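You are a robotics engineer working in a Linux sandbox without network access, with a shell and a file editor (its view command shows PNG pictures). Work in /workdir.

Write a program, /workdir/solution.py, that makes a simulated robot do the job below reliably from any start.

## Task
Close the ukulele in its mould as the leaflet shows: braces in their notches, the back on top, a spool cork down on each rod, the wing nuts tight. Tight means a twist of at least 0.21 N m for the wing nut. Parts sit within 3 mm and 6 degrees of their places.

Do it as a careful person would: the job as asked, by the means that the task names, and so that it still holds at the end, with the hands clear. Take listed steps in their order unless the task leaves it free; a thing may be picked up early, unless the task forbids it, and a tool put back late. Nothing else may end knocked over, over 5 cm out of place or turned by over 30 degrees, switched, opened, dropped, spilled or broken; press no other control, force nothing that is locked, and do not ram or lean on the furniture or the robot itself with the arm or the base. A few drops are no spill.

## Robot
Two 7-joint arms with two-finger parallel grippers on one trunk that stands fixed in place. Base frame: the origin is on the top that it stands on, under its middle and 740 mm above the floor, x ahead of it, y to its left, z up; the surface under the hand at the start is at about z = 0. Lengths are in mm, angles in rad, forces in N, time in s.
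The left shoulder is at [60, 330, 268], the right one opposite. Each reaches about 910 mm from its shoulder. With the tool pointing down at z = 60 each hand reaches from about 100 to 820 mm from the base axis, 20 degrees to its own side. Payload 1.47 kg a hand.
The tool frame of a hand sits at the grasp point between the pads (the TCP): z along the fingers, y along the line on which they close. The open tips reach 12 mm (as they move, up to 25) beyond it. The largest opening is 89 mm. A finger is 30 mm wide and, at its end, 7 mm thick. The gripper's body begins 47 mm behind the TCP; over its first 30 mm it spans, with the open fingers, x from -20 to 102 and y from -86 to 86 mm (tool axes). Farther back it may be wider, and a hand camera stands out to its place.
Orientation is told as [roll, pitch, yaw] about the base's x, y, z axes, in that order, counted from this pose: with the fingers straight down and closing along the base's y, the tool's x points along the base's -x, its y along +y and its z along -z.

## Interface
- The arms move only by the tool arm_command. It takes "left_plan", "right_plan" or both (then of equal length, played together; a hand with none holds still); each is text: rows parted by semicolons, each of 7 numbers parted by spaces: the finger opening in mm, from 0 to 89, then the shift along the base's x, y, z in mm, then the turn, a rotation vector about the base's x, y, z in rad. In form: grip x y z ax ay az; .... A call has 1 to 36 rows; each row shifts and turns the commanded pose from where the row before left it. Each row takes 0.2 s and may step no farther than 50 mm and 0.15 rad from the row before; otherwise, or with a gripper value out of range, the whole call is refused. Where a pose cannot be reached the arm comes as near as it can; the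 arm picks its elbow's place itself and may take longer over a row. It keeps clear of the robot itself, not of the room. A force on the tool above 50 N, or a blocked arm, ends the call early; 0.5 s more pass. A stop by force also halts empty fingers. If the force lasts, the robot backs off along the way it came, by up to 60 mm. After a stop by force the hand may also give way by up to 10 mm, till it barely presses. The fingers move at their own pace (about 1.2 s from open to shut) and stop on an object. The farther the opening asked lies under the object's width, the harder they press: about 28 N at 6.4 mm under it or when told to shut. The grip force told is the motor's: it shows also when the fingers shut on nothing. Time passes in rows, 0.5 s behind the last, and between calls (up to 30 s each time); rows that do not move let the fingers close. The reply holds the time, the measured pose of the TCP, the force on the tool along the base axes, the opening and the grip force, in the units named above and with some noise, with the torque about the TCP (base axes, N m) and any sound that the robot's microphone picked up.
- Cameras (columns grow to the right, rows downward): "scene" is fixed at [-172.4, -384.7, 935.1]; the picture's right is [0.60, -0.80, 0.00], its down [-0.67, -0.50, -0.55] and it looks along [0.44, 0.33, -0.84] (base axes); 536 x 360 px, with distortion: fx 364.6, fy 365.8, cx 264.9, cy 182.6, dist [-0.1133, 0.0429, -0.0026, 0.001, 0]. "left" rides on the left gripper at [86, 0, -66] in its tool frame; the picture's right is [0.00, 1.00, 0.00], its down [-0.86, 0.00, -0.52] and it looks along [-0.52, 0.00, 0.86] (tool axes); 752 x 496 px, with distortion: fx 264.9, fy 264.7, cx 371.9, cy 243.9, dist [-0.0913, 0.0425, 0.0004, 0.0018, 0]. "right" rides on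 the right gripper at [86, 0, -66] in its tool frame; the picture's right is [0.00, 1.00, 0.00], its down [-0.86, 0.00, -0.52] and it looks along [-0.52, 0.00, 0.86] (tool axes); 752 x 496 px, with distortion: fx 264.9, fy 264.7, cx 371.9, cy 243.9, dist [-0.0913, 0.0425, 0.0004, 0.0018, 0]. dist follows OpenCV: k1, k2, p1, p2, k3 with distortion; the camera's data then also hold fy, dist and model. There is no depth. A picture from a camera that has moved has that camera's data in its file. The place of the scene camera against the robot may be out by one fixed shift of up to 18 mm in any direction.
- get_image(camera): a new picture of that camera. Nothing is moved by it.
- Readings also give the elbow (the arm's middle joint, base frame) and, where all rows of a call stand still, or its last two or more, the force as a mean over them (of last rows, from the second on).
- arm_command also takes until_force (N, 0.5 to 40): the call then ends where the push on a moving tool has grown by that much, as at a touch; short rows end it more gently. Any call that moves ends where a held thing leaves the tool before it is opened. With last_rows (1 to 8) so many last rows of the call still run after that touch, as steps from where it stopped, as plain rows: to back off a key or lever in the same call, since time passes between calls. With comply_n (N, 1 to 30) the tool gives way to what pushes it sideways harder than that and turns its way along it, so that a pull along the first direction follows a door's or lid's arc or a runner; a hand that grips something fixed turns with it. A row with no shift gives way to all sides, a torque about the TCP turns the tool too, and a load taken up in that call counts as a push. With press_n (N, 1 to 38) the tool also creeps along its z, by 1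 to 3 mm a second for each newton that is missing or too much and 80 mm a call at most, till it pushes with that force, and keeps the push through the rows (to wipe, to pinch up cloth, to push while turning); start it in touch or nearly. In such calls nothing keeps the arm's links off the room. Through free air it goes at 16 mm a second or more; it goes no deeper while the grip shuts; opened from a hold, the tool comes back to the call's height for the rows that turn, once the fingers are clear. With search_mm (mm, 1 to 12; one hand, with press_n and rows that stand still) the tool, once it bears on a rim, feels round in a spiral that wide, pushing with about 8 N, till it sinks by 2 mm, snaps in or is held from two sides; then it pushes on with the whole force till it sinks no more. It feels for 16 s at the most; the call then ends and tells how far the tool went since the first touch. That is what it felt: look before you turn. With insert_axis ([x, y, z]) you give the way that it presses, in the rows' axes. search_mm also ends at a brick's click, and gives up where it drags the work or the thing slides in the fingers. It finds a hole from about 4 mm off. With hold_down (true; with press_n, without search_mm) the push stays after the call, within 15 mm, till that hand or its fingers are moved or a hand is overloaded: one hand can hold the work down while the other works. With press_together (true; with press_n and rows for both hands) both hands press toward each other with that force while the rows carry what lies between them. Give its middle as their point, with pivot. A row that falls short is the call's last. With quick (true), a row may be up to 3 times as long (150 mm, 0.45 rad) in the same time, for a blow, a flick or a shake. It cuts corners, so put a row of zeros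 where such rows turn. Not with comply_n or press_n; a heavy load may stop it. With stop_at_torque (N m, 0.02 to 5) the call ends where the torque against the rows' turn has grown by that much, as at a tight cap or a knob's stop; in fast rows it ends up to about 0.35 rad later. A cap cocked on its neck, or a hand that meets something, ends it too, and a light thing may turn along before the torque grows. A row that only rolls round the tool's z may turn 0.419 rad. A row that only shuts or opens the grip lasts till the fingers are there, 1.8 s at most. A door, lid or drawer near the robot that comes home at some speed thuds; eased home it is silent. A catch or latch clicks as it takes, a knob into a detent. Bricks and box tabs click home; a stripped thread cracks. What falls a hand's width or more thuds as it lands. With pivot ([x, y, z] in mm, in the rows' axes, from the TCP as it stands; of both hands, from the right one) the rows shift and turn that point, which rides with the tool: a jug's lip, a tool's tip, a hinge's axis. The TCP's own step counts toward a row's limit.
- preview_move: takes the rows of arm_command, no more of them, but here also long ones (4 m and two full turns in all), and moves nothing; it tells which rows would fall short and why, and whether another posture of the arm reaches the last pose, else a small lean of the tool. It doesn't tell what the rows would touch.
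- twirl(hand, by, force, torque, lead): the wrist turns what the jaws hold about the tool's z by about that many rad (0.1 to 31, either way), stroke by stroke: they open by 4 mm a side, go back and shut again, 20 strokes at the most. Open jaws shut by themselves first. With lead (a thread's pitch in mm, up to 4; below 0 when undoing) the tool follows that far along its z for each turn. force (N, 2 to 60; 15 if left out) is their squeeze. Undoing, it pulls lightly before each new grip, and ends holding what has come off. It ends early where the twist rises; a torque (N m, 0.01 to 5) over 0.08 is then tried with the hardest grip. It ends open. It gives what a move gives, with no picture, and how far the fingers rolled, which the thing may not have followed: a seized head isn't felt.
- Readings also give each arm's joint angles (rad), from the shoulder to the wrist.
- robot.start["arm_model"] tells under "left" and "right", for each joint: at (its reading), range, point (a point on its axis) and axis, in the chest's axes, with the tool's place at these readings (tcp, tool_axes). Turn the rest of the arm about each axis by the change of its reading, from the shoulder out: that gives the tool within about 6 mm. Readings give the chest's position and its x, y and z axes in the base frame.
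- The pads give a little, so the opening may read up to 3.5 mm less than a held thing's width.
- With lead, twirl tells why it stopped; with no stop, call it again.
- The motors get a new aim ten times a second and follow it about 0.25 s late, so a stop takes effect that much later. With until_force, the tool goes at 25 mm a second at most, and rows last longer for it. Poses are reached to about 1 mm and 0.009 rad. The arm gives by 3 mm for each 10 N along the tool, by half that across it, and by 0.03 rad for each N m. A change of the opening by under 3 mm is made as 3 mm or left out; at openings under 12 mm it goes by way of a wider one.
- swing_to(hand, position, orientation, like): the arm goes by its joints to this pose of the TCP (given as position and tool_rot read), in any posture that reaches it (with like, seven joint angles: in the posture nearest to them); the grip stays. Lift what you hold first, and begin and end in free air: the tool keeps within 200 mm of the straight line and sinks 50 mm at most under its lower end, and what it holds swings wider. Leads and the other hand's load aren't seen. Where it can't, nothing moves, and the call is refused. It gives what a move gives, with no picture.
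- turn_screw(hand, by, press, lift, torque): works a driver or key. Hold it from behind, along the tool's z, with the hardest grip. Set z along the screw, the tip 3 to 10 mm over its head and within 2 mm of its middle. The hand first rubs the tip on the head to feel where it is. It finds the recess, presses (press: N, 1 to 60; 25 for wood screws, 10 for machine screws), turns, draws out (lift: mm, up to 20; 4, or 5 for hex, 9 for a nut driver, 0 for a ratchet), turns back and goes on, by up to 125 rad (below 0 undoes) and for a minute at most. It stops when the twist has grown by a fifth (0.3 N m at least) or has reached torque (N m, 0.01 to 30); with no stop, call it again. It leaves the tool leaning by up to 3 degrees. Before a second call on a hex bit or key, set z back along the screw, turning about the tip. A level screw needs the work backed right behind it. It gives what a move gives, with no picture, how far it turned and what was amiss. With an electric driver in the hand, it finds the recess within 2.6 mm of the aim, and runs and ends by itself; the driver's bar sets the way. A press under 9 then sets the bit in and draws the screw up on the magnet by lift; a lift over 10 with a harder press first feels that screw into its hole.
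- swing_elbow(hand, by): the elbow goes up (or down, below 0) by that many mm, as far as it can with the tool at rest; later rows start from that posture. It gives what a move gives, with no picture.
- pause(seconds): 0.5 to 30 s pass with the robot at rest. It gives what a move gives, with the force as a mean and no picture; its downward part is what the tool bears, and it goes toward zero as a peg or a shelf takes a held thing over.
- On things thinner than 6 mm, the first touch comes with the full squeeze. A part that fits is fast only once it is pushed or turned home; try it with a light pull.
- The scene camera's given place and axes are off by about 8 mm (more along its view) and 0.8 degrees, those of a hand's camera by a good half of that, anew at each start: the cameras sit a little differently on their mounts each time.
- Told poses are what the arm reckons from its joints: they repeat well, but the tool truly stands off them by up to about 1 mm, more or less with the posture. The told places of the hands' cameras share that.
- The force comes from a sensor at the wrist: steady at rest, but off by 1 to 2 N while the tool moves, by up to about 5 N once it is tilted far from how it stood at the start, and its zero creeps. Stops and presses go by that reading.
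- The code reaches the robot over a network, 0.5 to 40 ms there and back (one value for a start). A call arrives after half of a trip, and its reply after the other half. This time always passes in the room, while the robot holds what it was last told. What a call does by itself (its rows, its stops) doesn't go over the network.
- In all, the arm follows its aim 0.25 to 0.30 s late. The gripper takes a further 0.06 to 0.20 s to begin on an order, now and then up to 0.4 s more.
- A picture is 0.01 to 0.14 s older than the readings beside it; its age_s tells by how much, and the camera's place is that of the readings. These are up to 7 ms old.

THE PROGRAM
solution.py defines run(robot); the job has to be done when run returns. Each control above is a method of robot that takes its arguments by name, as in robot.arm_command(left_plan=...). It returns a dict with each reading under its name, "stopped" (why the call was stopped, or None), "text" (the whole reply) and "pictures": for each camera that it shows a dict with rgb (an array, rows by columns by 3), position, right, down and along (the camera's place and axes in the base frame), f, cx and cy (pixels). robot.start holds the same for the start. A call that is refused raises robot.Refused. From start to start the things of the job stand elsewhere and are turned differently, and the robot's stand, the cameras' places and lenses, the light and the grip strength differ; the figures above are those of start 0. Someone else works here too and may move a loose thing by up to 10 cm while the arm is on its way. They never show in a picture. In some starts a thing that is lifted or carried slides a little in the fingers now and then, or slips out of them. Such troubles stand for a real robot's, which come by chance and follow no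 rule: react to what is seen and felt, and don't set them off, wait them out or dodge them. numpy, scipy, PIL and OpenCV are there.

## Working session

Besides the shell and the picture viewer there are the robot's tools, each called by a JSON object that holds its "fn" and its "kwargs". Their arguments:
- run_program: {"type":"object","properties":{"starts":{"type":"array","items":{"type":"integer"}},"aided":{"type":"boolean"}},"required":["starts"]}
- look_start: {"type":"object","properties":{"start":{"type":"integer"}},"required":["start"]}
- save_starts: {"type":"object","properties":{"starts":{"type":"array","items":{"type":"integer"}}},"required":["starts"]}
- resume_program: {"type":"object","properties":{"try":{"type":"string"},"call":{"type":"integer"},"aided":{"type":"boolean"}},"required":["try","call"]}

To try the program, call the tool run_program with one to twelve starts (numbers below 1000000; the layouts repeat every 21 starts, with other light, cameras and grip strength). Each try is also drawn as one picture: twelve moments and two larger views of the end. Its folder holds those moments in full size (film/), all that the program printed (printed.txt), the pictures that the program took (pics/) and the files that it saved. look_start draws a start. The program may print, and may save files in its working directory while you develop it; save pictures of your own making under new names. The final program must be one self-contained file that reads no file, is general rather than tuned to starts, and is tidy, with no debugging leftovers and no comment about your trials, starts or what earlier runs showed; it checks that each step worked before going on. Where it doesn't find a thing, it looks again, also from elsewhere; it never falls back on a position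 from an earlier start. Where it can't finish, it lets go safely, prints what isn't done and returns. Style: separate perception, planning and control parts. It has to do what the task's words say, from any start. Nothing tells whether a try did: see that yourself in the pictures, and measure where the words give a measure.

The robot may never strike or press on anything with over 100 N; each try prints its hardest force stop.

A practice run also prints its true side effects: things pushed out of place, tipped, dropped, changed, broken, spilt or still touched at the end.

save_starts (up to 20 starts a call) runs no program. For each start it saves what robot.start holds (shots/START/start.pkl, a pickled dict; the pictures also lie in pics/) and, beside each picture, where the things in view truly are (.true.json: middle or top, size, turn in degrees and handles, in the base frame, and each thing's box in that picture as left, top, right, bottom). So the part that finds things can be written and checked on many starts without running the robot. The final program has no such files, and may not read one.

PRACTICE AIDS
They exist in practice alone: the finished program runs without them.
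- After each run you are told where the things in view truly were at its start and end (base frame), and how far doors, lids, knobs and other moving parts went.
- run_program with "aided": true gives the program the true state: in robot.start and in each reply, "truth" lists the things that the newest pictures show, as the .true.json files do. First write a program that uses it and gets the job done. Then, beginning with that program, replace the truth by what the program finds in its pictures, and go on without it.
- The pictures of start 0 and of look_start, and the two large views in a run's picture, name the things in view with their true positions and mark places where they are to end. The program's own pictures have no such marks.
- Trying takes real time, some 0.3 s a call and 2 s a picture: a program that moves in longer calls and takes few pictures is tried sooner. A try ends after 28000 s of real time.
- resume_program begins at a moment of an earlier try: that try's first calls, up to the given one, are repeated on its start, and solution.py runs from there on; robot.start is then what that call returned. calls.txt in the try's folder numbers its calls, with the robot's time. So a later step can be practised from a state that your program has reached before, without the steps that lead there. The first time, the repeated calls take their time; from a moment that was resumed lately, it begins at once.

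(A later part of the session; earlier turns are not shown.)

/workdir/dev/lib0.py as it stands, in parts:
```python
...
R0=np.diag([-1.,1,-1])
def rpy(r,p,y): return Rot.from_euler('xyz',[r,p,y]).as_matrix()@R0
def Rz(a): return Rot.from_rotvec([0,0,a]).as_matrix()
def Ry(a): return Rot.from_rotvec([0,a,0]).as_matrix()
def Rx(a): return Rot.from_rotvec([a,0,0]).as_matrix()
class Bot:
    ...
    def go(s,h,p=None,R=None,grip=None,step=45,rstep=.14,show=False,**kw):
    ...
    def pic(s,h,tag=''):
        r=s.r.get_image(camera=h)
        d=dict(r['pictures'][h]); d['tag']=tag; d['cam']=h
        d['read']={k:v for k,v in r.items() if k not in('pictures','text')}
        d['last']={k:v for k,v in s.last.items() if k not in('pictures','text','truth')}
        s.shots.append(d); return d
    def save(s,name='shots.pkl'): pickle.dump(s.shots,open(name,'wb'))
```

View /workdir/runs/003_start0/film.png

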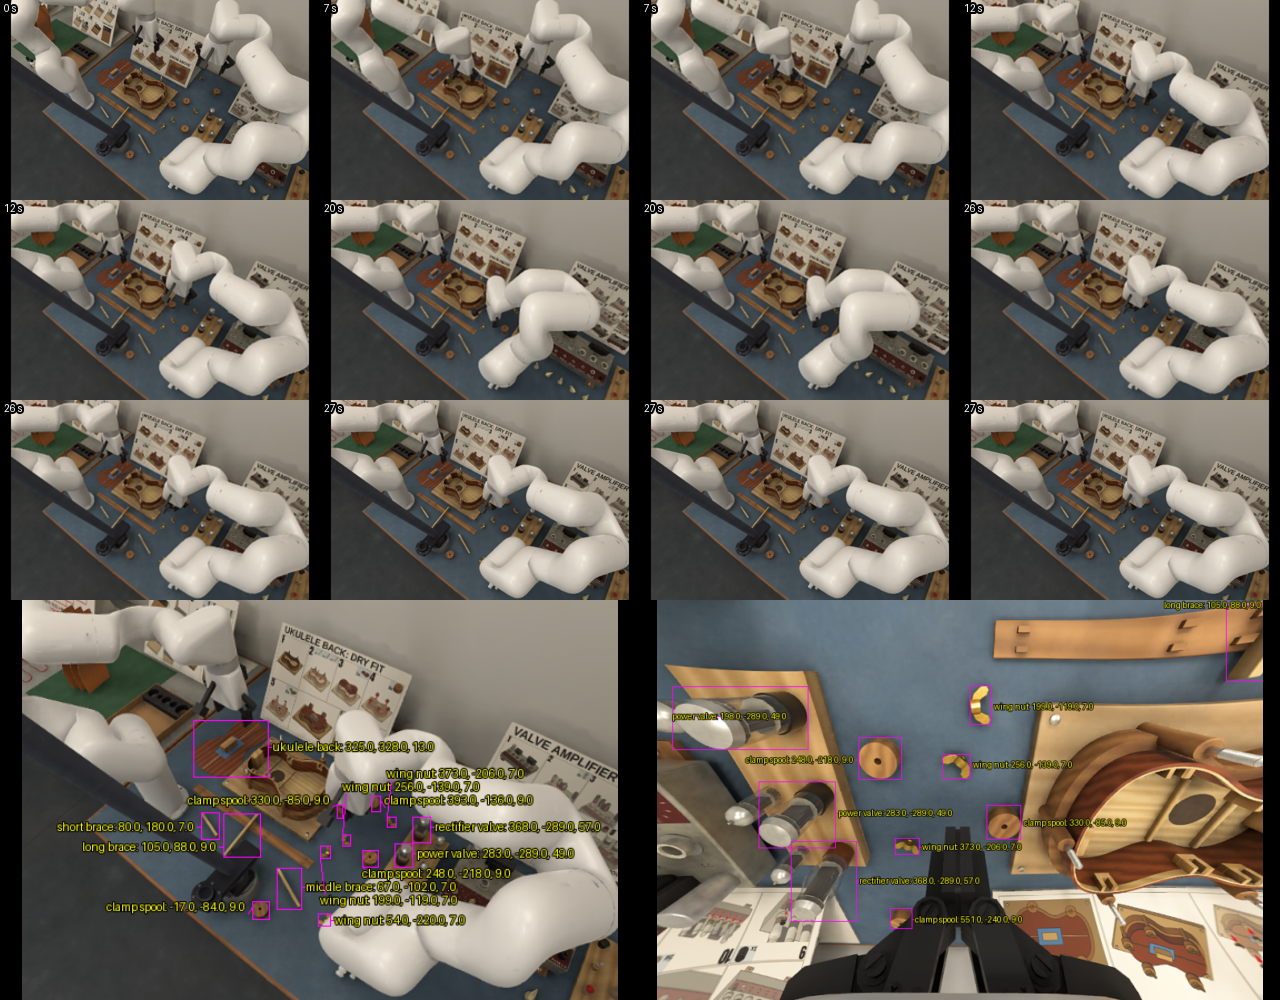

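```bash
cd /workdir; cat > dev/mont.py <<'E'
import sys,cv2,numpy as np
# usage: mont.py out cols scale file[:x0,y0,x1,y1][:r] ...
out,cols,sc=sys.argv[1],int(sys.argv[2]),float(sys.argv[3])
ims=[]
for a in sys.argv[4:]:
    p=a.split(':'); im=cv2.imread(p[0])
    for q in p[1:]:
        if q=='r': im=im[::-1,::-1]
        else:
            x0,y0,x1,y1=map(int,q.split(',')); im=im[y0:y1,x0:x1]
    ims.append(cv2.resize(im,None,fx=sc,fy=sc,interpolation=cv2.INTER_CUBIC if sc>1 else cv2.INTER_AREA))
H=max(i.shape[0] for i in ims);W=max(i.shape[1] for i in ims)
rows=-(-len(ims)//cols)
M=np.zeros((rows*H,cols*W,3),np.uint8)
for k,i in enumerate(ims): M[k//cols*H:k//cols*H+i.shape[0],k%cols*W:k%cols*W+i.shape[1]]=i
cv2.imwrite(out,M)
E
P=runs/003_start0/pics; python3 dev/mont.py v/a.png 1 2 $P/006_left.png:r; python3 dev/mont.py v/b.png 2 1 $P/011_left.png $P/013_left.png $P/015_left.png $P/020_right.png;  python3 dev/mont.py v/c.png 2 2.5 $P/020_right.png:250,50,550,300 $P/022_right.png:230,130,530,380 $P/024_right.png:230,130,530,380 $P/027_right.png:230,130,530,380
```

```text
(no output)
```

View /workdir/v/a.png

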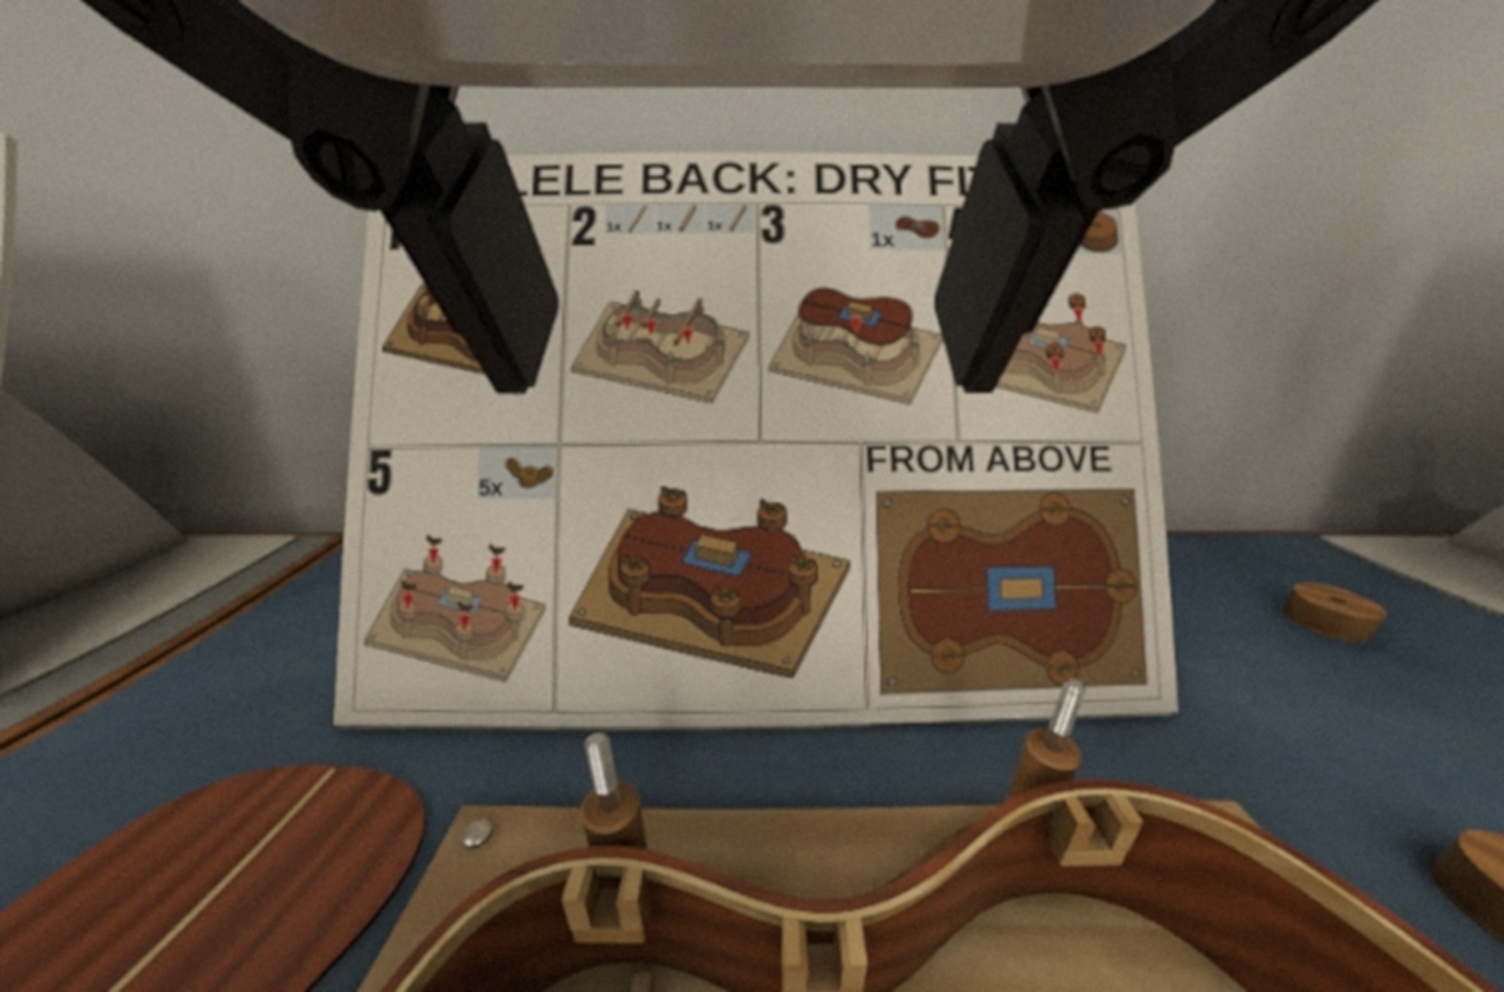

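View /workdir/v/b.png

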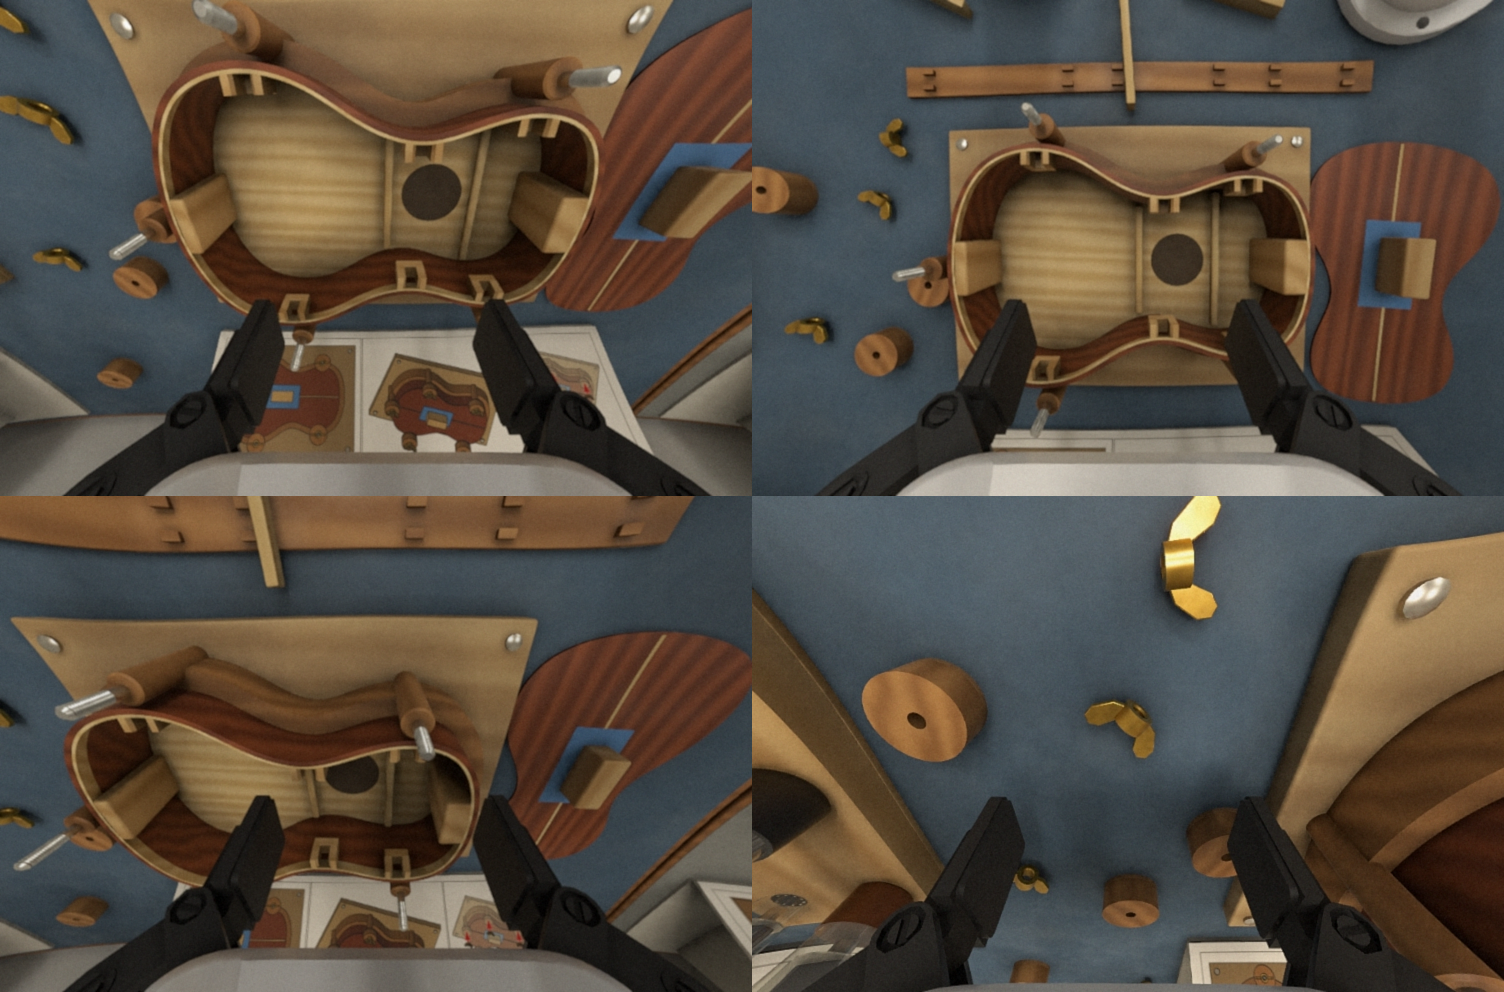

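View /workdir/v/c.png

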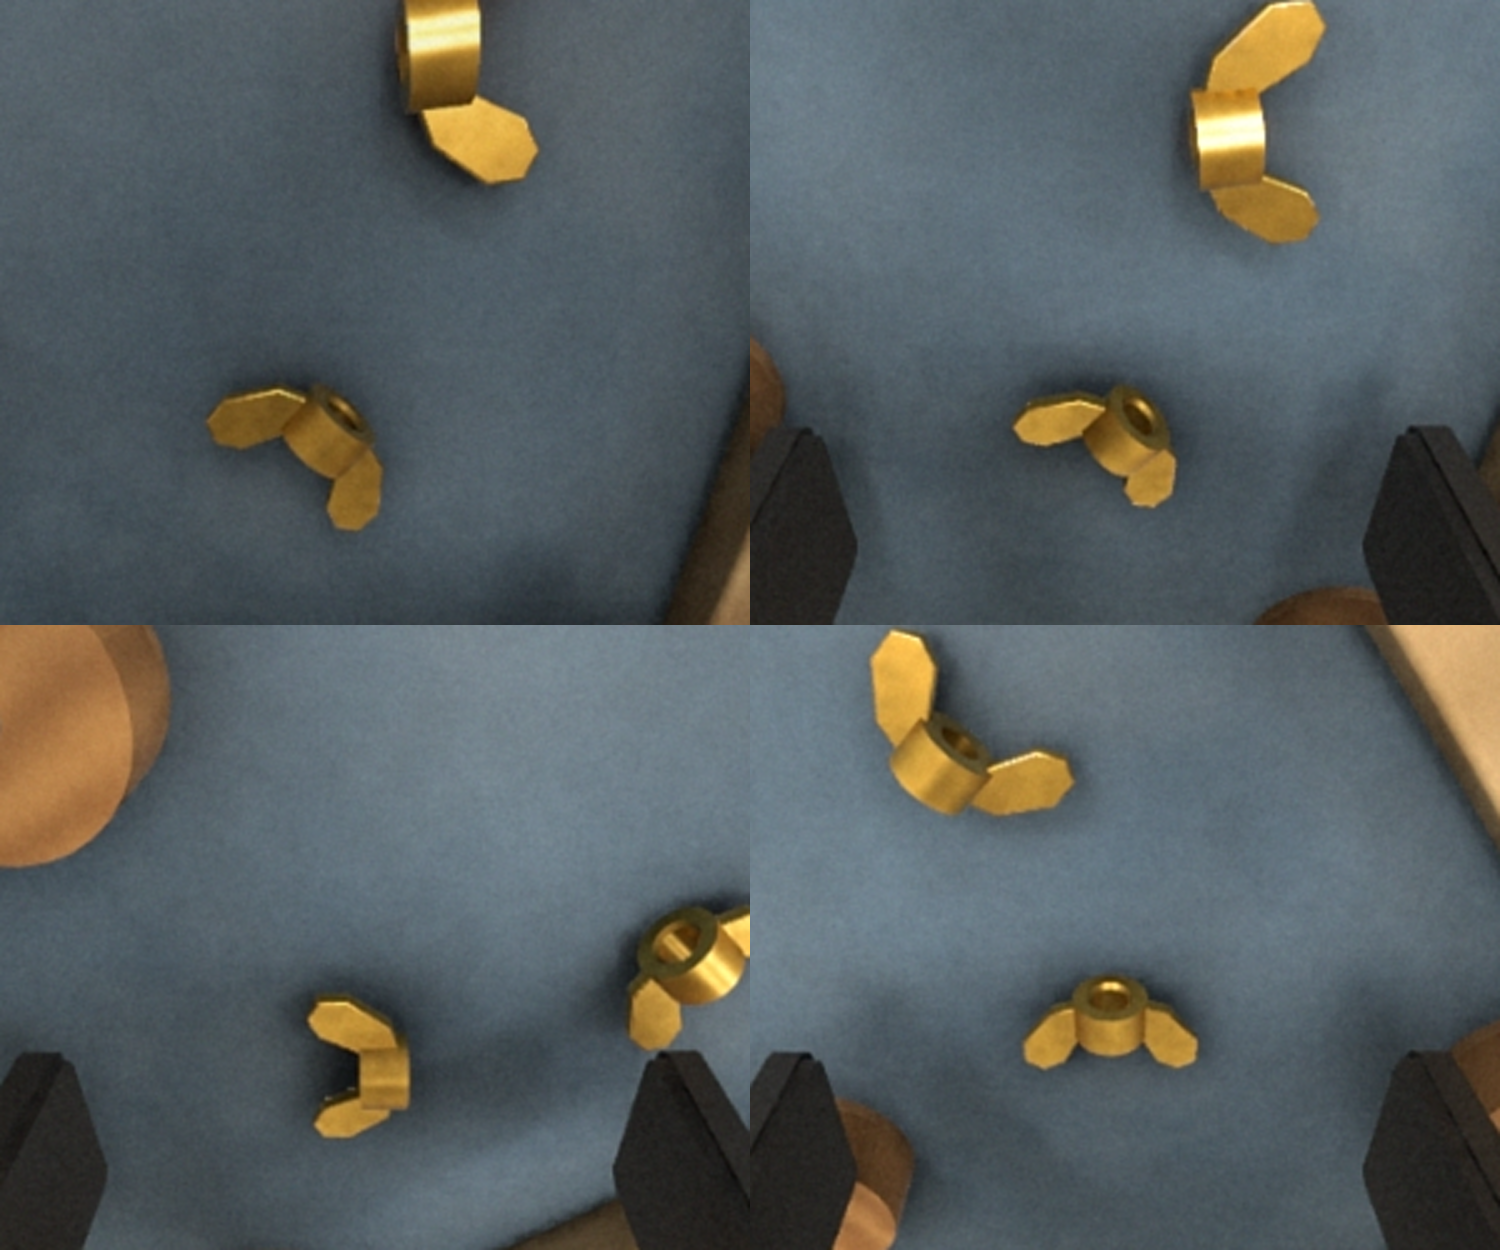

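```bash
cd /workdir && cat > dev/e2.py <<'E'
CAM=np.array([86,0,-66.]); CAMZ=np.array([-.5167,0,.8562])
def aim(t,dist,yaw,pitch,roll=0):
    R=Rz(yaw)@Ry(pitch)@Rx(roll)@R0
    c=np.array(t,float)-R@np.array([-.35,0,.937])*dist
    return c-R@CAM,R
def run(robot):
    b=Bot(robot)
    r=robot.preview_move(left_plan='88 0 0 -100 0 0 0; 88 -300 200 0 0 0 0'); print(r.keys(), r['text'])
    r=robot.preview_move(left_plan='88 0 0 -100 0 0 0; 88 0 0 0 0 0 3.1'); print(r['text'])
    T=[325,90,50]
    b.go('right',[330,-280,330])
    for yaw,pitch,d in [(0,.36,300),(0,.36,200),(0,0,220),(0,-.3,230),(-.8,0,220),(-1.57,0,220),(-1.57,.36,200),(-2.3,.1,230),(-3.1,.2,230),(-1.57,-.3,230),(0,.2,260),(.8,0,220),(1.5,0,230),(0,.6,220)]:
        p,R=aim(T,d,yaw,pitch); b.go('left',p,R); b.pic('left','mould'); print(yaw,pitch,b.last['left_joint angles'],b.last['left_elbow'])
    # close views
    for t,yaw,pitch in [([270,15,70],0,.2),([270,150,70],0,.2),([390,15,70],0,.2),([390,150,70],0,.2),([330,-40,80],0,.2),([330,-40,80],-1.2,0),([330,130,60],-1.2,.1)]:
        p,R=aim(t,140,yaw,pitch); b.go('left',p,R); b.pic('left','mould')
    b.go('left',[330,300,200],rpy(0,0,0)); b.pic('left','back')
    b.go('left',[330,330,130],rpy(0,.4,0)); b.pic('left','back')
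    b.go('left',[330,330,100],rpy(0,0,-.9)); b.pic('left','back')
    b.go('left',[330,330,300],rpy(0,0,0))
    for yaw,pitch,d in [(0,.36,300),(0,0,220),(.8,0,220),(1.57,0,220),(1.57,.36,200),(2.4,.1,230),(0,.2,260),(-.8,0,220),(0,.6,220)]:
        p,R=aim(T,d,yaw,pitch); b.go('right',p,R); b.pic('right','mould'); print(yaw,pitch,b.last['right_joint angles'],b.last['right_elbow'])
    b.go('right',[330,-200,300],rpy(0,0,0))
    # left looks at right
    b.go('right',[330,-120,200],rpy(0,0,0))
    b.go('left',[330,130,300],Rz(-1.57)@Ry(-.7)@R0)
    for g,y in ((89,0),(89,1.57),(33,1.57),(7,1.57),(7,0)):
        b.go('right',R=rpy(0,0,y),grip=g); b.go('right');b.go('right');b.go('right'); b.pic('left','other')
    b.go('left',[330,300,300],rpy(0,0,0))
    b.go('right',[380,-20,250],rpy(0,-.5,0))
    for g in (89,70,50,33,14,0):
        b.go('right',grip=g); b.go('right');b.go('right'); b.pic('right','fing')
    b.save()
E
cat dev/lib0.py dev/e2.py > solution.py
```

```text
(no output)
```

{"fn": "run_program", "kwargs": {"starts": [0]}}

```text
start 0: the program ran to its end; ended at 113 s after 124 calls; force stops 0; side effects: none; picture: runs/004_start0/film.png
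truly, at the start (base frame, mm): middle brace middle [67.0, -102.0, 7.0], turned 156.0 degrees; short brace middle [80.0, 180.0, 7.0], turned -18.0 degrees; long brace middle [105.0, 88.0, 9.0], turned 94.0 degrees; ukulele back middle [325.0, 328.0, 13.0], turned 176.0 degrees; clamp spool middle [330.0, -85.0, 9.0], turned -157.0 degrees; clamp spool middle [-17.0, -84.0, 9.0], turned -76.0 degrees; clamp spool middle [551.0, -240.0, 9.0], turned 87.0 degrees; clamp spool middle [248.0, -218.0, 9.0], turned -149.0 degrees; clamp spool middle [393.0, -136.0, 9.0], turned -100.0 degrees; wing nut middle [256.0, -139.0, 7.0], turned 50.0 degrees; wing nut middle [199.0, -119.0, 7.0], turned -173.0 degrees; wing nut middle [54.0, -220.0, 7.0], turned 164.0 degrees; wing nut middle [590.0, -121.0, 7.0], turned -38.0 degrees; wing nut middle [373.0, -206.0, 7.0], turned 66.0 degrees; rectifier valve middle [368.0, -289.0, 57.0], turned -90.0 degrees; ukulele leaflet middle [566.0, 127.0, 133.0], turned -89.0 degrees
truly, at the end (base frame, mm): middle brace middle [67.0, -102.0, 7.0], turned 156.0 degrees; short brace middle [80.0, 180.0, 7.0], turned -18.0 degrees; long brace middle [105.0, 88.0, 9.0], turned 94.0 degrees; ukulele back middle [325.0, 328.0, 13.0], turned 176.0 degrees; clamp spool middle [330.0, -85.0, 9.0], turned -157.0 degrees; clamp spool middle [-17.0, -84.0, 9.0], turned -76.0 degrees; clamp spool middle [551.0, -240.0, 9.0], turned 87.0 degrees; clamp spool middle [248.0, -218.0, 9.0], turned -149.0 degrees; clamp spool middle [393.0, -136.0, 9.0], turned -100.0 degrees; wing nut middle [256.0, -139.0, 7.0], turned 50.0 degrees; wing nut middle [199.0, -119.0, 7.0], turned -173.0 degrees; wing nut middle [54.0, -220.0, 7.0], turned 164.0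 degrees; wing nut middle [590.0, -121.0, 7.0], turned -38.0 degrees; wing nut middle [373.0, -206.0, 7.0], turned 66.0 degrees; ukulele leaflet middle [566.0, 127.0, 133.0], turned -89.0 degrees; rectifier valve middle [368.0, -289.0, 57.0], turned -90.0 degrees
h
0 0.36 [0.63, 0.007, -0.099, 1.922, 0.182, 1.525, -2.649] [107.1, 301.8, 561.2]
0 0.36 [0.62, 0.101, -0.084, 2.107, 0.201, 1.255, -2.702] [129.0, 285.9, 553.8]
0 0 [0.684, -0.314, 0.031, 2.478, 0.014, 0.972, -2.431] [28.0, 354.0, 563.2]
0 -0.3 [0.703, -0.607, 0.236, 2.737, -0.136, 0.822, -2.145] [-43.9, 401.8, 537.9]
-0.8 0 [1.218, -0.335, -0.457, 2.457, -0.175, 0.997, -3.065] [64.0, 386.9, 560.0]
-1.57 0 [2.349, -1.339, -1.131, 2.361, -1.093, 1.7, -3.06] [290.9, 496.0, 357.1]
-1.57 0.36 [2.803, -1.077, -1.429, 2.039, -1.016, 1.831, -2.995] [316.8, 365.1, 413.1]
go left [311.4  74.8 198.2] -> [317.9  53.1 176.1] err 31.6 0.427 F [0.0, 0.0, -0.2] open 88.8 0.0 None
-2.3 0.1 [3.058, -1.96, -0.86, 2.154, -1.489, 2.604, -3.06] [345.9, 314.1, 188.2]
go left [289.9  88.5 195.4] -> [317.1  54.1 175.9] err 48.0 1.195 F [0.1, 0.1, -0.1] open 88.8 0.0 None
-3.1 0.2 [3.056, -1.96, -0.862, 2.159, -1.485, 2.606, -3.063] [346.2, 315.1, 188.0]
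go left [325.  128.9 194.5] -> [321.9 114.  191.9] err 15.5 0.123 F [0.1, -0.1, 0.0] open 88.8 0.0 None
-1.57 -0.3 [2.431, -2.016, -0.899, 2.496, -1.337, 2.131, -3.058] [298.0, 481.0, 171.0]
0 0.2 [2.435, -1.407, -1.112, 2.105, -0.974, 1.874, -1.585] [308.0, 478.9, 338.9]
0.8 0 [2.26, -1.29, -1.127, 2.384, -1.058, 1.655, -0.756] [272.0, 512.1, 371.0]
1.5 0 [2.197, -1.157, -1.107, 2.391, -0.962, 1.562, -0.103] [250.0, 511.9, 407.0]
0 0.6 [2.588, -1.538, -1.333, 1.707, -0.901, 1.984, -1.78] [336.1, 440.0, 289.9]
0 0.36 [1.367, 0.515, -0.785, 1.395, 0.555, 1.686, -2.573] [131.9, -165.2, 504.9]
0 0 [1.84, 0.225, -0.904, 1.974, 0.204, 1.04, -2.295] [74.0, -225.9, 546.0]
0.8 0 [1.749, 0.215, -0.791, 1.962, 0.173, 1.037, -3.067] [79.0, -227.0, 547.1]
1.57 0 [-0.211, 0.915, 1.614, 1.902, -0.934, 1.401, -3.053] [297.1, -327.0, 447.9]
go right [325.  147.7 158. ] -> [325.4 137.9 164.1] err 11.6 0.065 F [0.2, 0.3, 0.1] open 88.8 0.1 None
1.57 0.36 [0.271, 1.028, 1.395, 1.454, -0.986, 1.775, -3.061] [293.1, -212.1, 412.1]
go right [310.  103.8 198.2] -> [321.5 130.9 170.2] err 40.7 0.685 F [0.4, 0.3, -0.3] open 88.8 0.0 None
2.4 0.1 [0.283, 1.566, 1.988, 1.513, -1.548, 2.239, -3.058] [328.0, -201.9, 291.0]
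0 0.2 [0.04, 1.632, 2.152, 1.602, -1.381, 2.133, -1.401] [352.1, -273.9, 278.9]
-0.8 0 [-0.052, 1.644, 2.059, 1.885, -1.484, 2.056, -0.499] [356.1, -299.0, 271.1]
0 0.6 [0.12, 1.712, 2.119, 1.147, -1.285, 2.157, -1.663] [346.0, -249.9, 253.9]
go left [330 130 300] -> [329.8 146.5 303.2] err 16.8 0.152 F [0.5, 0.1, -0.5] open 88.8 0.0 None
```

```bash
cd /workdir; cat runs/004*/printed.txt | cut -c1-600; ls runs/004*/pics/*.png | xargs -n1 basename | tr '\n' ' '
```

```text
dict_keys(['stopped', 'text', 'left hand would fall short', 'pictures']) left hand would fall short: row 2 (row 2: the arm would meet the robot's body; short by 90.0 mm and 0.0 rad; no clear posture reaches the last pose from here)
every row is in reach
0 0.36 [0.63, 0.007, -0.099, 1.922, 0.182, 1.525, -2.649] [107.1, 301.8, 561.2]
0 0.36 [0.62, 0.101, -0.084, 2.107, 0.201, 1.255, -2.702] [129.0, 285.9, 553.8]
0 0 [0.684, -0.314, 0.031, 2.478, 0.014, 0.972, -2.431] [28.0, 354.0, 563.2]
0 -0.3 [0.703, -0.607, 0.236, 2.737, -0.136, 0.822, -2.145] [-43.9, 401.8, 537.9]
-0.8 0 [1.218, -0.335, -0.457, 2.457, -0.175, 0.997, -3.065] [64.0, 386.9, 560.0]
-1.57 0 [2.349, -1.339, -1.131, 2.361, -1.093, 1.7, -3.06] [290.9, 496.0, 357.1]
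-1.57 0.36 [2.803, -1.077, -1.429, 2.039, -1.016, 1.831, -2.995] [316.8, 365.1, 413.1]
go left [311.4  74.8 198.2] -> [317.9  53.1 176.1] err 31.6 0.427 F [0.0, 0.0, -0.2] open 88.8 0.0 None
-2.3 0.1 [3.058, -1.96, -0.86, 2.154, -1.489, 2.604, -3.06] [345.9, 314.1, 188.2]
go left [289.9  88.5 195.4] -> [317.1  54.1 175.9] err 48.0 1.195 F [0.1, 0.1, -0.1] open 88.8 0.0 None
-3.1 0.2 [3.056, -1.96, -0.862, 2.159, -1.485, 2.606, -3.063] [346.2, 315.1, 188.0]
go left [325.  128.9 194.5] -> [321.9 114.  191.9] err 15.5 0.123 F [0.1, -0.1, 0.0] open 88.8 0.0 None
-1.57 -0.3 [2.431, -2.016, -0.899, 2.496, -1.337, 2.131, -3.058] [298.0, 481.0, 171.0]
0 0.2 [2.435, -1.407, -1.112, 2.105, -0.974, 1.874, -1.585] [308.0, 478.9, 338.9]
0.8 0 [2.26, -1.29, -1.127, 2.384, -1.058, 1.655, -0.756] [272.0, 512.1, 371.0]
1.5 0 [2.197, -1.157, -1.107, 2.391, -0.962, 1.562, -0.103] [250.0, 511.9, 407.0]
0 0.6 [2.588, -1.538, -1.333, 1.707, -0.901, 1.984, -1.78] [336.1, 440.0, 289.9]
0 0.36 [1.367, 0.515, -0.785, 1.395, 0.555, 1.686, -2.573] [131.9, -165.2, 504.9]
0 0 [1.84, 0.225, -0.904, 1.974, 0.204, 1.04, -2.295] [74.0, -225.9, 546.0]
0.8 0 [1.749, 0.215, -0.791, 1.962, 0.173, 1.037, -3.067] [79.0, -227.0, 547.1]
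1.57 0 [-0.211, 0.915, 1.614, 1.902, -0.934, 1.401, -3.053] [297.1, -327.0, 447.9]
go right [325.  147.7 158. ] -> [325.4 137.9 164.1] err 11.6 0.065 F [0.2, 0.3, 0.1] open 88.8 0.1 None
1.57 0.36 [0.271, 1.028, 1.395, 1.454, -0.986, 1.775, -3.061] [293.1, -212.1, 412.1]
go right [310.  103.8 198.2] -> [321.5 130.9 170.2] err 40.7 0.685 F [0.4, 0.3, -0.3] open 88.8 0.0 None
2.4 0.1 [0.283, 1.566, 1.988, 1.513, -1.548, 2.239, -3.058] [328.0, -201.9, 291.0]
0 0.2 [0.04, 1.632, 2.152, 1.602, -1.381, 2.133, -1.401] [352.1, -273.9, 278.9]
-0.8 0 [-0.052, 1.644, 2.059, 1.885, -1.484, 2.056, -0.499] [356.1, -299.0, 271.1]
0 0.6 [0.12, 1.712, 2.119, 1.147, -1.285, 2.157, -1.663] [346.0, -249.9, 253.9]
go left [330 130 300] -> [329.8 146.5 303.2] err 16.8 0.152 F [0.5, 0.1, -0.5] open 88.8 0.0 None
000_left.png 000_right.png 000_scene.png 005_left.png 007_left.png 009_left.png 012_left.png 014_left.png 016_left.png 019_left.png 021_left.png 023_left.png 025_left.png 028_left.png 030_left.png 032_left.png 035_left.png 037_left.png 039_left.png 041_left.png 044_left.png 046_left.png 048_left.png 051_left.png 053_left.png 055_left.png 058_left.png 061_right.png 064_right.png 066_right.png 068_right.png 071_right.png 073_right.png 075_right.png 078_right.png 080_right.png 090_left.png 096_left.png 102_left.png 107_left.png 113_left.png 120_right.png 125_right.png 129_right.png 134_right.png 138_right.png 143_right.png 
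```

```bash
cd /workdir; P=runs/004_start0/pics; python3 dev/mont.py v/a.png 3 1.3 $P/090_left.png:170,0,570,400:r $P/096_left.png:170,0,570,400:r $P/102_left.png:170,0,570,400:r $P/107_left.png:170,0,570,400:r $P/113_left.png:170,0,570,400:r;  python3 dev/mont.py v/b.png 2 2 $P/120_right.png:180,280,560,496 $P/129_right.png:180,280,560,496 $P/134_right.png:180,280,560,496 $P/143_right.png:180,280,560,496
```

```text
(no output)
```

View /workdir/v/a.png

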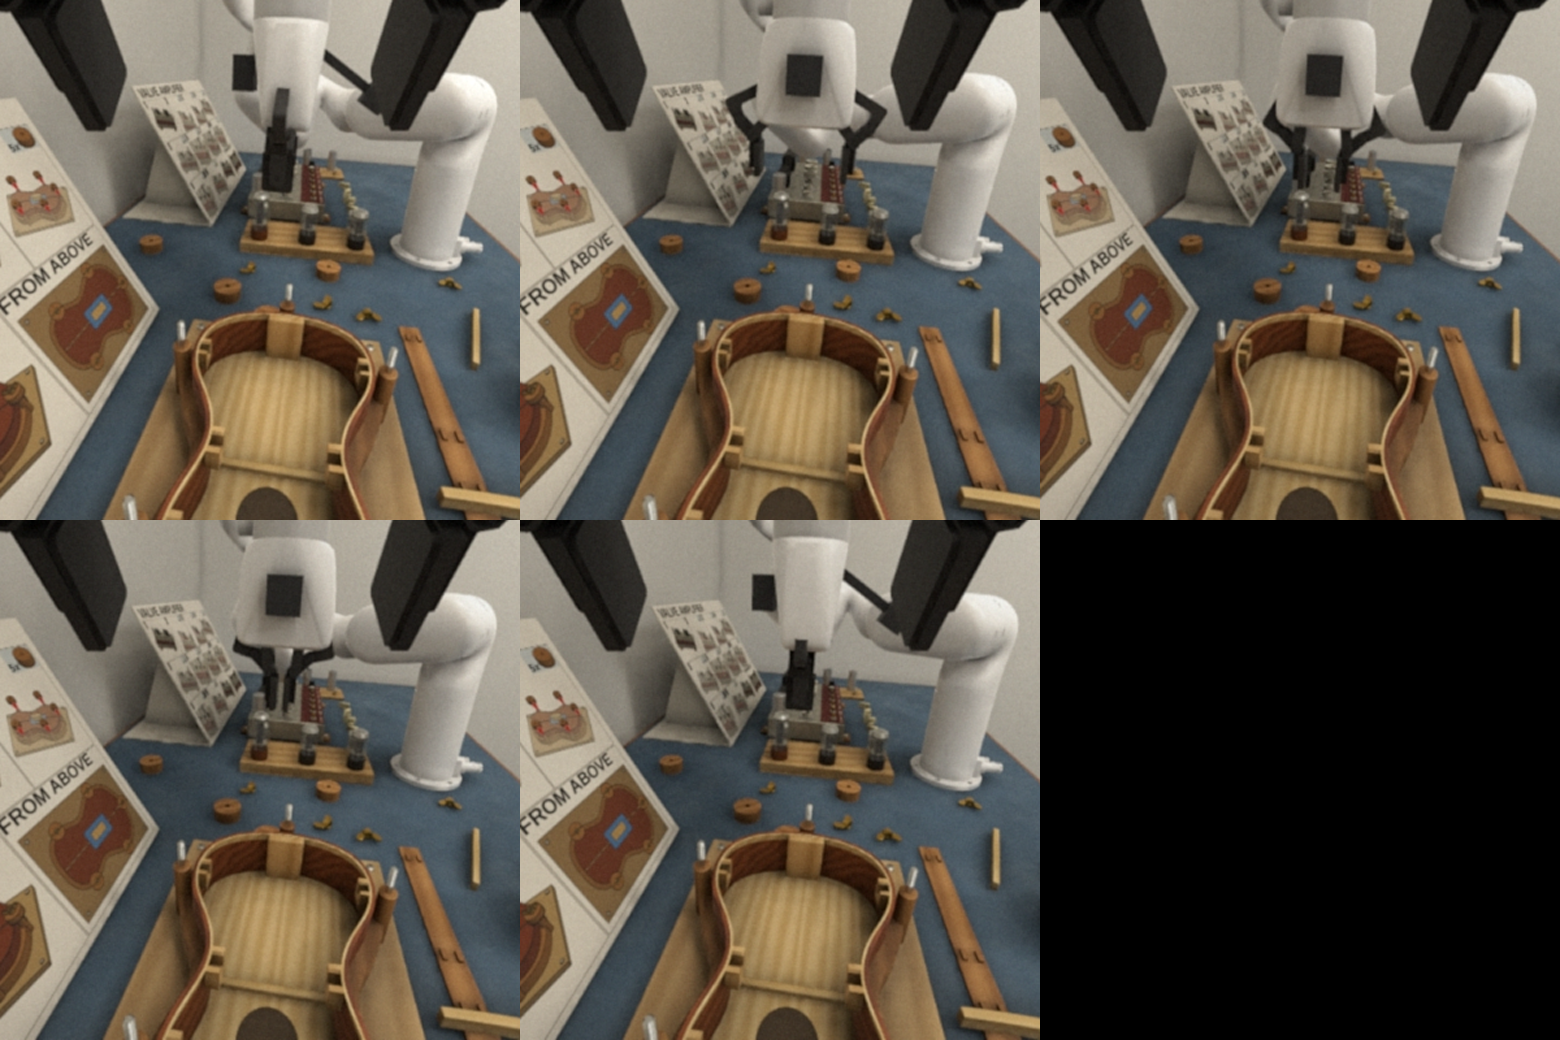

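View /workdir/v/b.png

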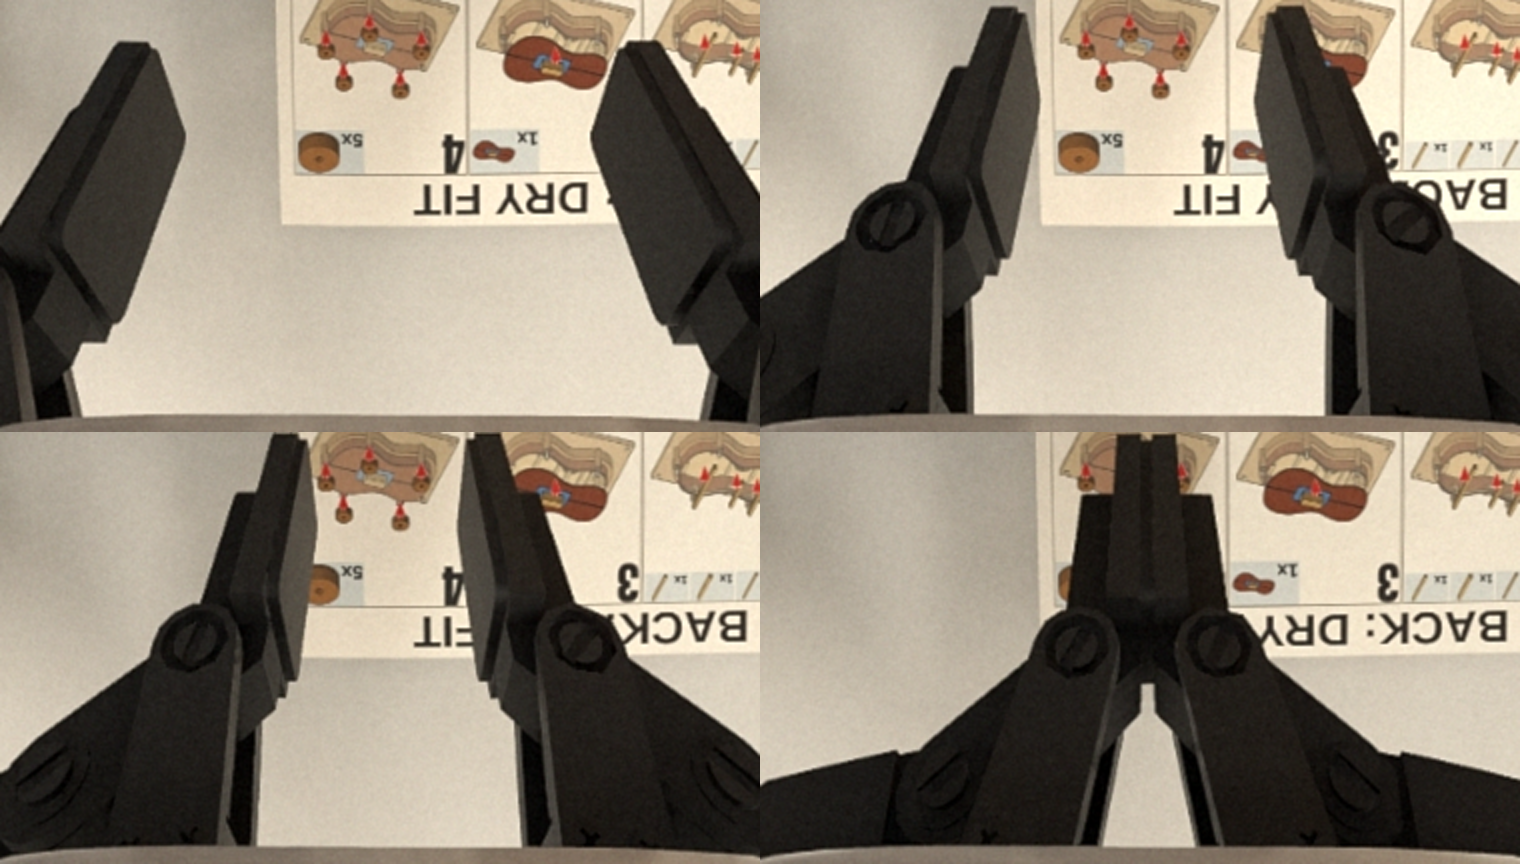

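```bash
cd /workdir; cat > dev/sfm.py <<'E'
import pickle,cv2,numpy as np,sys
sys.path.insert(0,'dev')
from lib0 import *
from scipy.optimize import least_squares
from scipy.sparse import lil_matrix
S=pickle.load(open('runs/004_start0/shots.pkl','rb'))
S=[s for s in S if s['tag'] in('mould','back')]
def K(s): return np.array([[s['f'],0,s['cx']],[0,s['fy'],s['cy']],[0,0,1]])
def Rc(s):
    R=np.array([s['right'],s['down'],s['along']]).T; u,_,v=np.linalg.svd(R); return u@v
for s in S[:3]+S[-3:]:
    h=s['cam']; p=np.array(s['last'][h+'_position']); R=rpy(*s['last'][h+'_tool_rot'])
    print(R.T@(s['position']-p), (R.T@Rc(s)).round(4).tolist(),s['age_s'])
sift=cv2.SIFT_create(4000,contrastThreshold=0.012)
F=[]
for s in S:
    g=cv2.cvtColor(s['rgb'],cv2.COLOR_RGB2GRAY)
    m=np.full(g.shape,255,np.uint8); m[445:]=0
    cv2.fillPoly(m,[np.array([[250,290],[295,330],[250,450],[40,496],[160,400]]),np.array([[500,290],[465,330],[500,450],[712,496],[592,400]])],0)
    k,d=sift.detectAndCompute(g,m)
    uv=np.array([x.pt for x in k])-0.25
    n=cv2.undistortPointsIter(uv[:,None],K(s),s['dist'],None,None,(3,30,1e-8))[:,0]
    F.append((n,d,np.array([x.size for x in k])))
par={}
def find(a):
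    while par.setdefault(a,a)!=a: a=par[a]
    return a
bf=cv2.BFMatcher()
for i in range(len(S)):
    for j in range(i):
        b=S[i]['position']-S[j]['position']
        if np.linalg.norm(b)<20: continue
        for m1,m2 in bf.knnMatch(F[i][1],F[j][1],k=2):
            if m1.distance>.7*m2.distance or F[i][2][m1.queryIdx]>8: continue
            di=Rc(S[i])@np.r_[F[i][0][m1.queryIdx],1]; dj=Rc(S[j])@np.r_[F[j][0][m1.trainIdx],1]
            t=np.linalg.lstsq(np.c_[di,-dj],-b,rcond=None)[0]
            X=S[i]['position']+t[0]*di; Y=S[j]['position']+t[1]*dj
            if t.min()>40 and np.linalg.norm(X-Y)<9 and -20<X[2]<200: par[find((i,m1.queryIdx))]=find((j,m1.trainIdx))
T={}
for a in par: T.setdefault(find(a),[]).append(a)
T=[t for t in T.values() if len(t)>=3 and len({a[0] for a in t})==len(t)]
print(len(T),sum(map(len,T)))
oi=np.array([a[0] for t in T for a in t]); op=np.array([k for k,t in enumerate(T) for a in t]); on=np.array([F[a[0]][0][a[1]] for t in T for a in t])
P0=np.array([s['position'] for s in S]); RR=np.array([Rc(s) for s in S]); hand=np.array([s['cam']=='right' for s in S]).astype(int)
def cams(x):
    c=x[:12].reshape(2,6)[hand]; e=x[12:].reshape(-1,6)
    return P0+np.einsum('nij,nj->ni',RR,c[:,:3])+e[:,:3], Rot.from_rotvec(e[:,3:]/1000).as_matrix()@RR@Rot.from_rotvec(c[:,3:]/1000).as_matrix()
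def tri(P,R,w):
    d=np.einsum('nij,nj->ni',R[oi],np.c_[on,np.ones(len(on))]); d/=np.linalg.norm(d,axis=1)[:,None]
    M=(np.eye(3)-d[:,:,None]*d[:,None])*w[:,None,None]
    A=np.zeros((len(T),3,3)); B=np.zeros((len(T),3)); np.add.at(A,op,M); np.add.at(B,op,np.einsum('nij,nj->ni',M,P[oi]))
    return np.linalg.solve(A+1e-12*np.eye(3),B[...,None])[...,0]
w=np.ones(len(oi)); wd=w.copy()
def res(x,raw=False):
    P,R=cams(x); X=tri(P,R,w*wd); c=np.einsum('nji,nj->ni',R[oi],X[op]-P[oi]); r=(c[:,:2]/c[:,2:]-on)*265
    if raw: return r,c[:,2],X
    e=x[12:].reshape(-1,6)
    return np.r_[(r*np.sqrt(w)[:,None]).ravel()/.5,(e/[.4,.4,.4,1,1,1]).ravel(),x[:12]/10]
x=np.zeros(12+6*len(S))
for sc in (6,3,1.5,1,.7,.7):
    r,z,X=res(x,True); w=1/(1+(np.linalg.norm(r,axis=1)/sc)**2)**2; wd=(200/np.clip(z,50,900))**2
    x=least_squares(res,x,max_nfev=4).x
    r,z,X=res(x,True); print(np.median(np.linalg.norm(r,axis=1)),x[:12].round(2))
print(x[12:].reshape(-1,6).std(0), x[12:].reshape(-1,6)[hand==0].mean(0).round(2), x[12:].reshape(-1,6)[hand==1].mean(0).round(2))
P,R=cams(x)
for s,p,r in zip(S,P,R): s['P']=p; s['R']=r
pickle.dump((S,x),open('dev/cal0.pkl','wb'))
E
python3 dev/sfm.py
```

```text
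[ 85.29408036   0.66712438 -65.61924109] [[-0.0008, -0.8563, -0.5165], [1.0, -0.001, 0.0002], [-0.0007, -0.5165, 0.8563]] 0.043
[ 85.61003064   0.51224741 -65.37667975] [[-0.0015, -0.8559, -0.5171], [1.0, -0.0016, -0.0004], [-0.0005, -0.5171, 0.8559]] 0.029
[ 85.86845609   0.5764799  -65.17388986] [[-0.001, -0.8556, -0.5176], [1.0, -0.0003, -0.0015], [0.0011, -0.5176, 0.8556]] 0.048
[ 86.38267142   0.16549411 -67.25315375] [[-0.0026, -0.8553, -0.5181], [1.0, -0.0026, -0.0007], [-0.0007, -0.5181, 0.8553]] 0.032
[ 86.71368126   0.19360535 -67.4       ] [[-0.001, -0.8559, -0.5171], [1.0, -0.0003, -0.0014], [0.001, -0.5171, 0.8559]] 0.04
[ 86.85033082   0.         -66.87256565] [[-0.0018, -0.8558, -0.5173], [1.0, -0.0019, -0.0004], [-0.0007, -0.5173, 0.8558]] 0.025
1644 8697
0.9401249733917093 [-2.25 -0.95 -4.53 -0.13 -0.55 -0.05 -0.43  0.44  3.88 -0.22 -0.23  0.05]
0.5409474715389877 [-2.42 -1.7  -5.98 -3.13 -2.36  1.77  0.26 -0.92  5.3  -6.06 -3.68  2.62]
0.45471044754708156 [-2.47 -1.76 -6.09 -3.35 -2.36  1.78  0.35 -1.14  5.47 -6.96 -4.09  2.97]
0.41008839794917373 [-2.5  -1.78 -6.11 -3.39 -2.31  1.8   0.36 -1.21  5.54 -7.25 -4.17  3.16]
0.3774257794073461 [-2.51 -1.78 -6.13 -3.38 -2.31  1.84  0.37 -1.23  5.55 -7.38 -4.22  3.28]
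0.36279843850460786 [-2.51 -1.77 -6.15 -3.36 -2.31  1.88  0.38 -1.24  5.55 -7.44 -4.26  3.36]
[0.21541856 0.1886838  0.13411597 0.41649459 0.42968544 0.42295653] [-0.07 -0.    0.02 -0.08 -0.01  0.02] [ 0.19  0.   -0.06  0.2   0.04 -0.  ]
```

```bash
cd /workdir; cat > dev/ortho.py <<'E'
import pickle,cv2,numpy as np,sys
S,x=pickle.load(open('dev/cal0.pkl','rb'))
def proj(s,X):
    c=(X-s['P'])@s['R']; n=c[...,:2]/np.maximum(c[...,2:],1e-3); r2=(n**2).sum(-1); k1,k2,p1,p2,_=s['dist']; a,b=n[...,0],n[...,1]
    g=1+k1*r2+k2*r2*r2
    return np.stack([s['cx']+s['f']*(a*g+2*p1*a*b+p2*(r2+2*a*a)), s['cy']+s['fy']*(b*g+p1*(r2+2*b*b)+2*p2*a*b)],-1)
mask=np.ones((496,752),np.float32); mask[445:]=0
cv2.fillPoly(mask,[np.array([[250,290],[272,290],[295,330],[250,450],[40,496],[160,400]]),np.array([[505,290],[478,290],[465,330],[500,450],[712,496],[592,400]])],0)
def warp(s,X):
    uv=proj(s,X).astype(np.float32)
    im=s['rgb'].astype(np.float32)
    return cv2.remap(im,uv[...,0],uv[...,1],cv2.INTER_CUBIC), cv2.remap(mask,uv[...,0],uv[...,1],cv2.INTER_LINEAR)>.99
def med(X,SS=None):
    L=[]
    for s in SS or S:
        im,m=warp(s,X); im[~m]=np.nan; L.append(im)
    return np.array(L)
if __name__=='__main__':
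    import warnings; warnings.simplefilter('ignore')
    gx,gy=np.meshgrid(np.arange(200,450,1.),np.arange(-80,260,1.),indexing='ij')
    best=None
    zs=np.arange(0,115,1.)
    C=[]
    for z in zs:
        L=med(np.stack([gx,gy,gx*0+z],-1))
        L=np.log(np.clip(L[...,1],5,255)); 
        L=np.array([l-cv2.blur(np.nan_to_num(l,nan=4.5),(9,9)) for l in L])
        C.append(np.abs(cv2.GaussianBlur(np.nan_to_num(np.nanmean(L,0)),(0,0),.7)))
    C=np.array(C); D=C.argmax(0); W=C.max(0)
    h=np.bincount(D[W>.2],minlength=len(zs)); print([(int(z),int(v)) for z,v in zip(zs,h) if v>25])
    v=cv2.applyColorMap((D*2.2).astype(np.uint8),cv2.COLORMAP_TURBO)*np.clip(W/.25,0,1)[...,None]
    cv2.imwrite('v/a.png',cv2.resize(v[::-1,::-1].astype(np.uint8),None,fx=3,fy=3,interpolation=0))
E
python3 dev/ortho.py
```

```text
[(2, 30), (3, 36), (5, 30), (7, 26), (8, 27), (9, 31), (10, 37), (11, 39), (12, 60), (13, 133), (14, 118), (15, 169), (16, 277), (17, 173), (18, 132), (19, 88), (20, 71), (21, 132), (22, 80), (23, 77), (24, 32), (25, 34), (48, 33), (49, 39), (51, 43), (52, 35), (53, 37), (54, 26), (55, 52), (56, 35), (57, 48), (58, 87), (59, 126), (60, 154), (61, 188), (62, 199), (63, 225), (64, 296), (65, 404), (66, 528), (67, 715), (68, 878), (69, 940), (70, 635), (71, 480), (72, 346), (73, 192), (74, 91), (75, 47), (76, 30), (77, 27), (79, 27)]
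```

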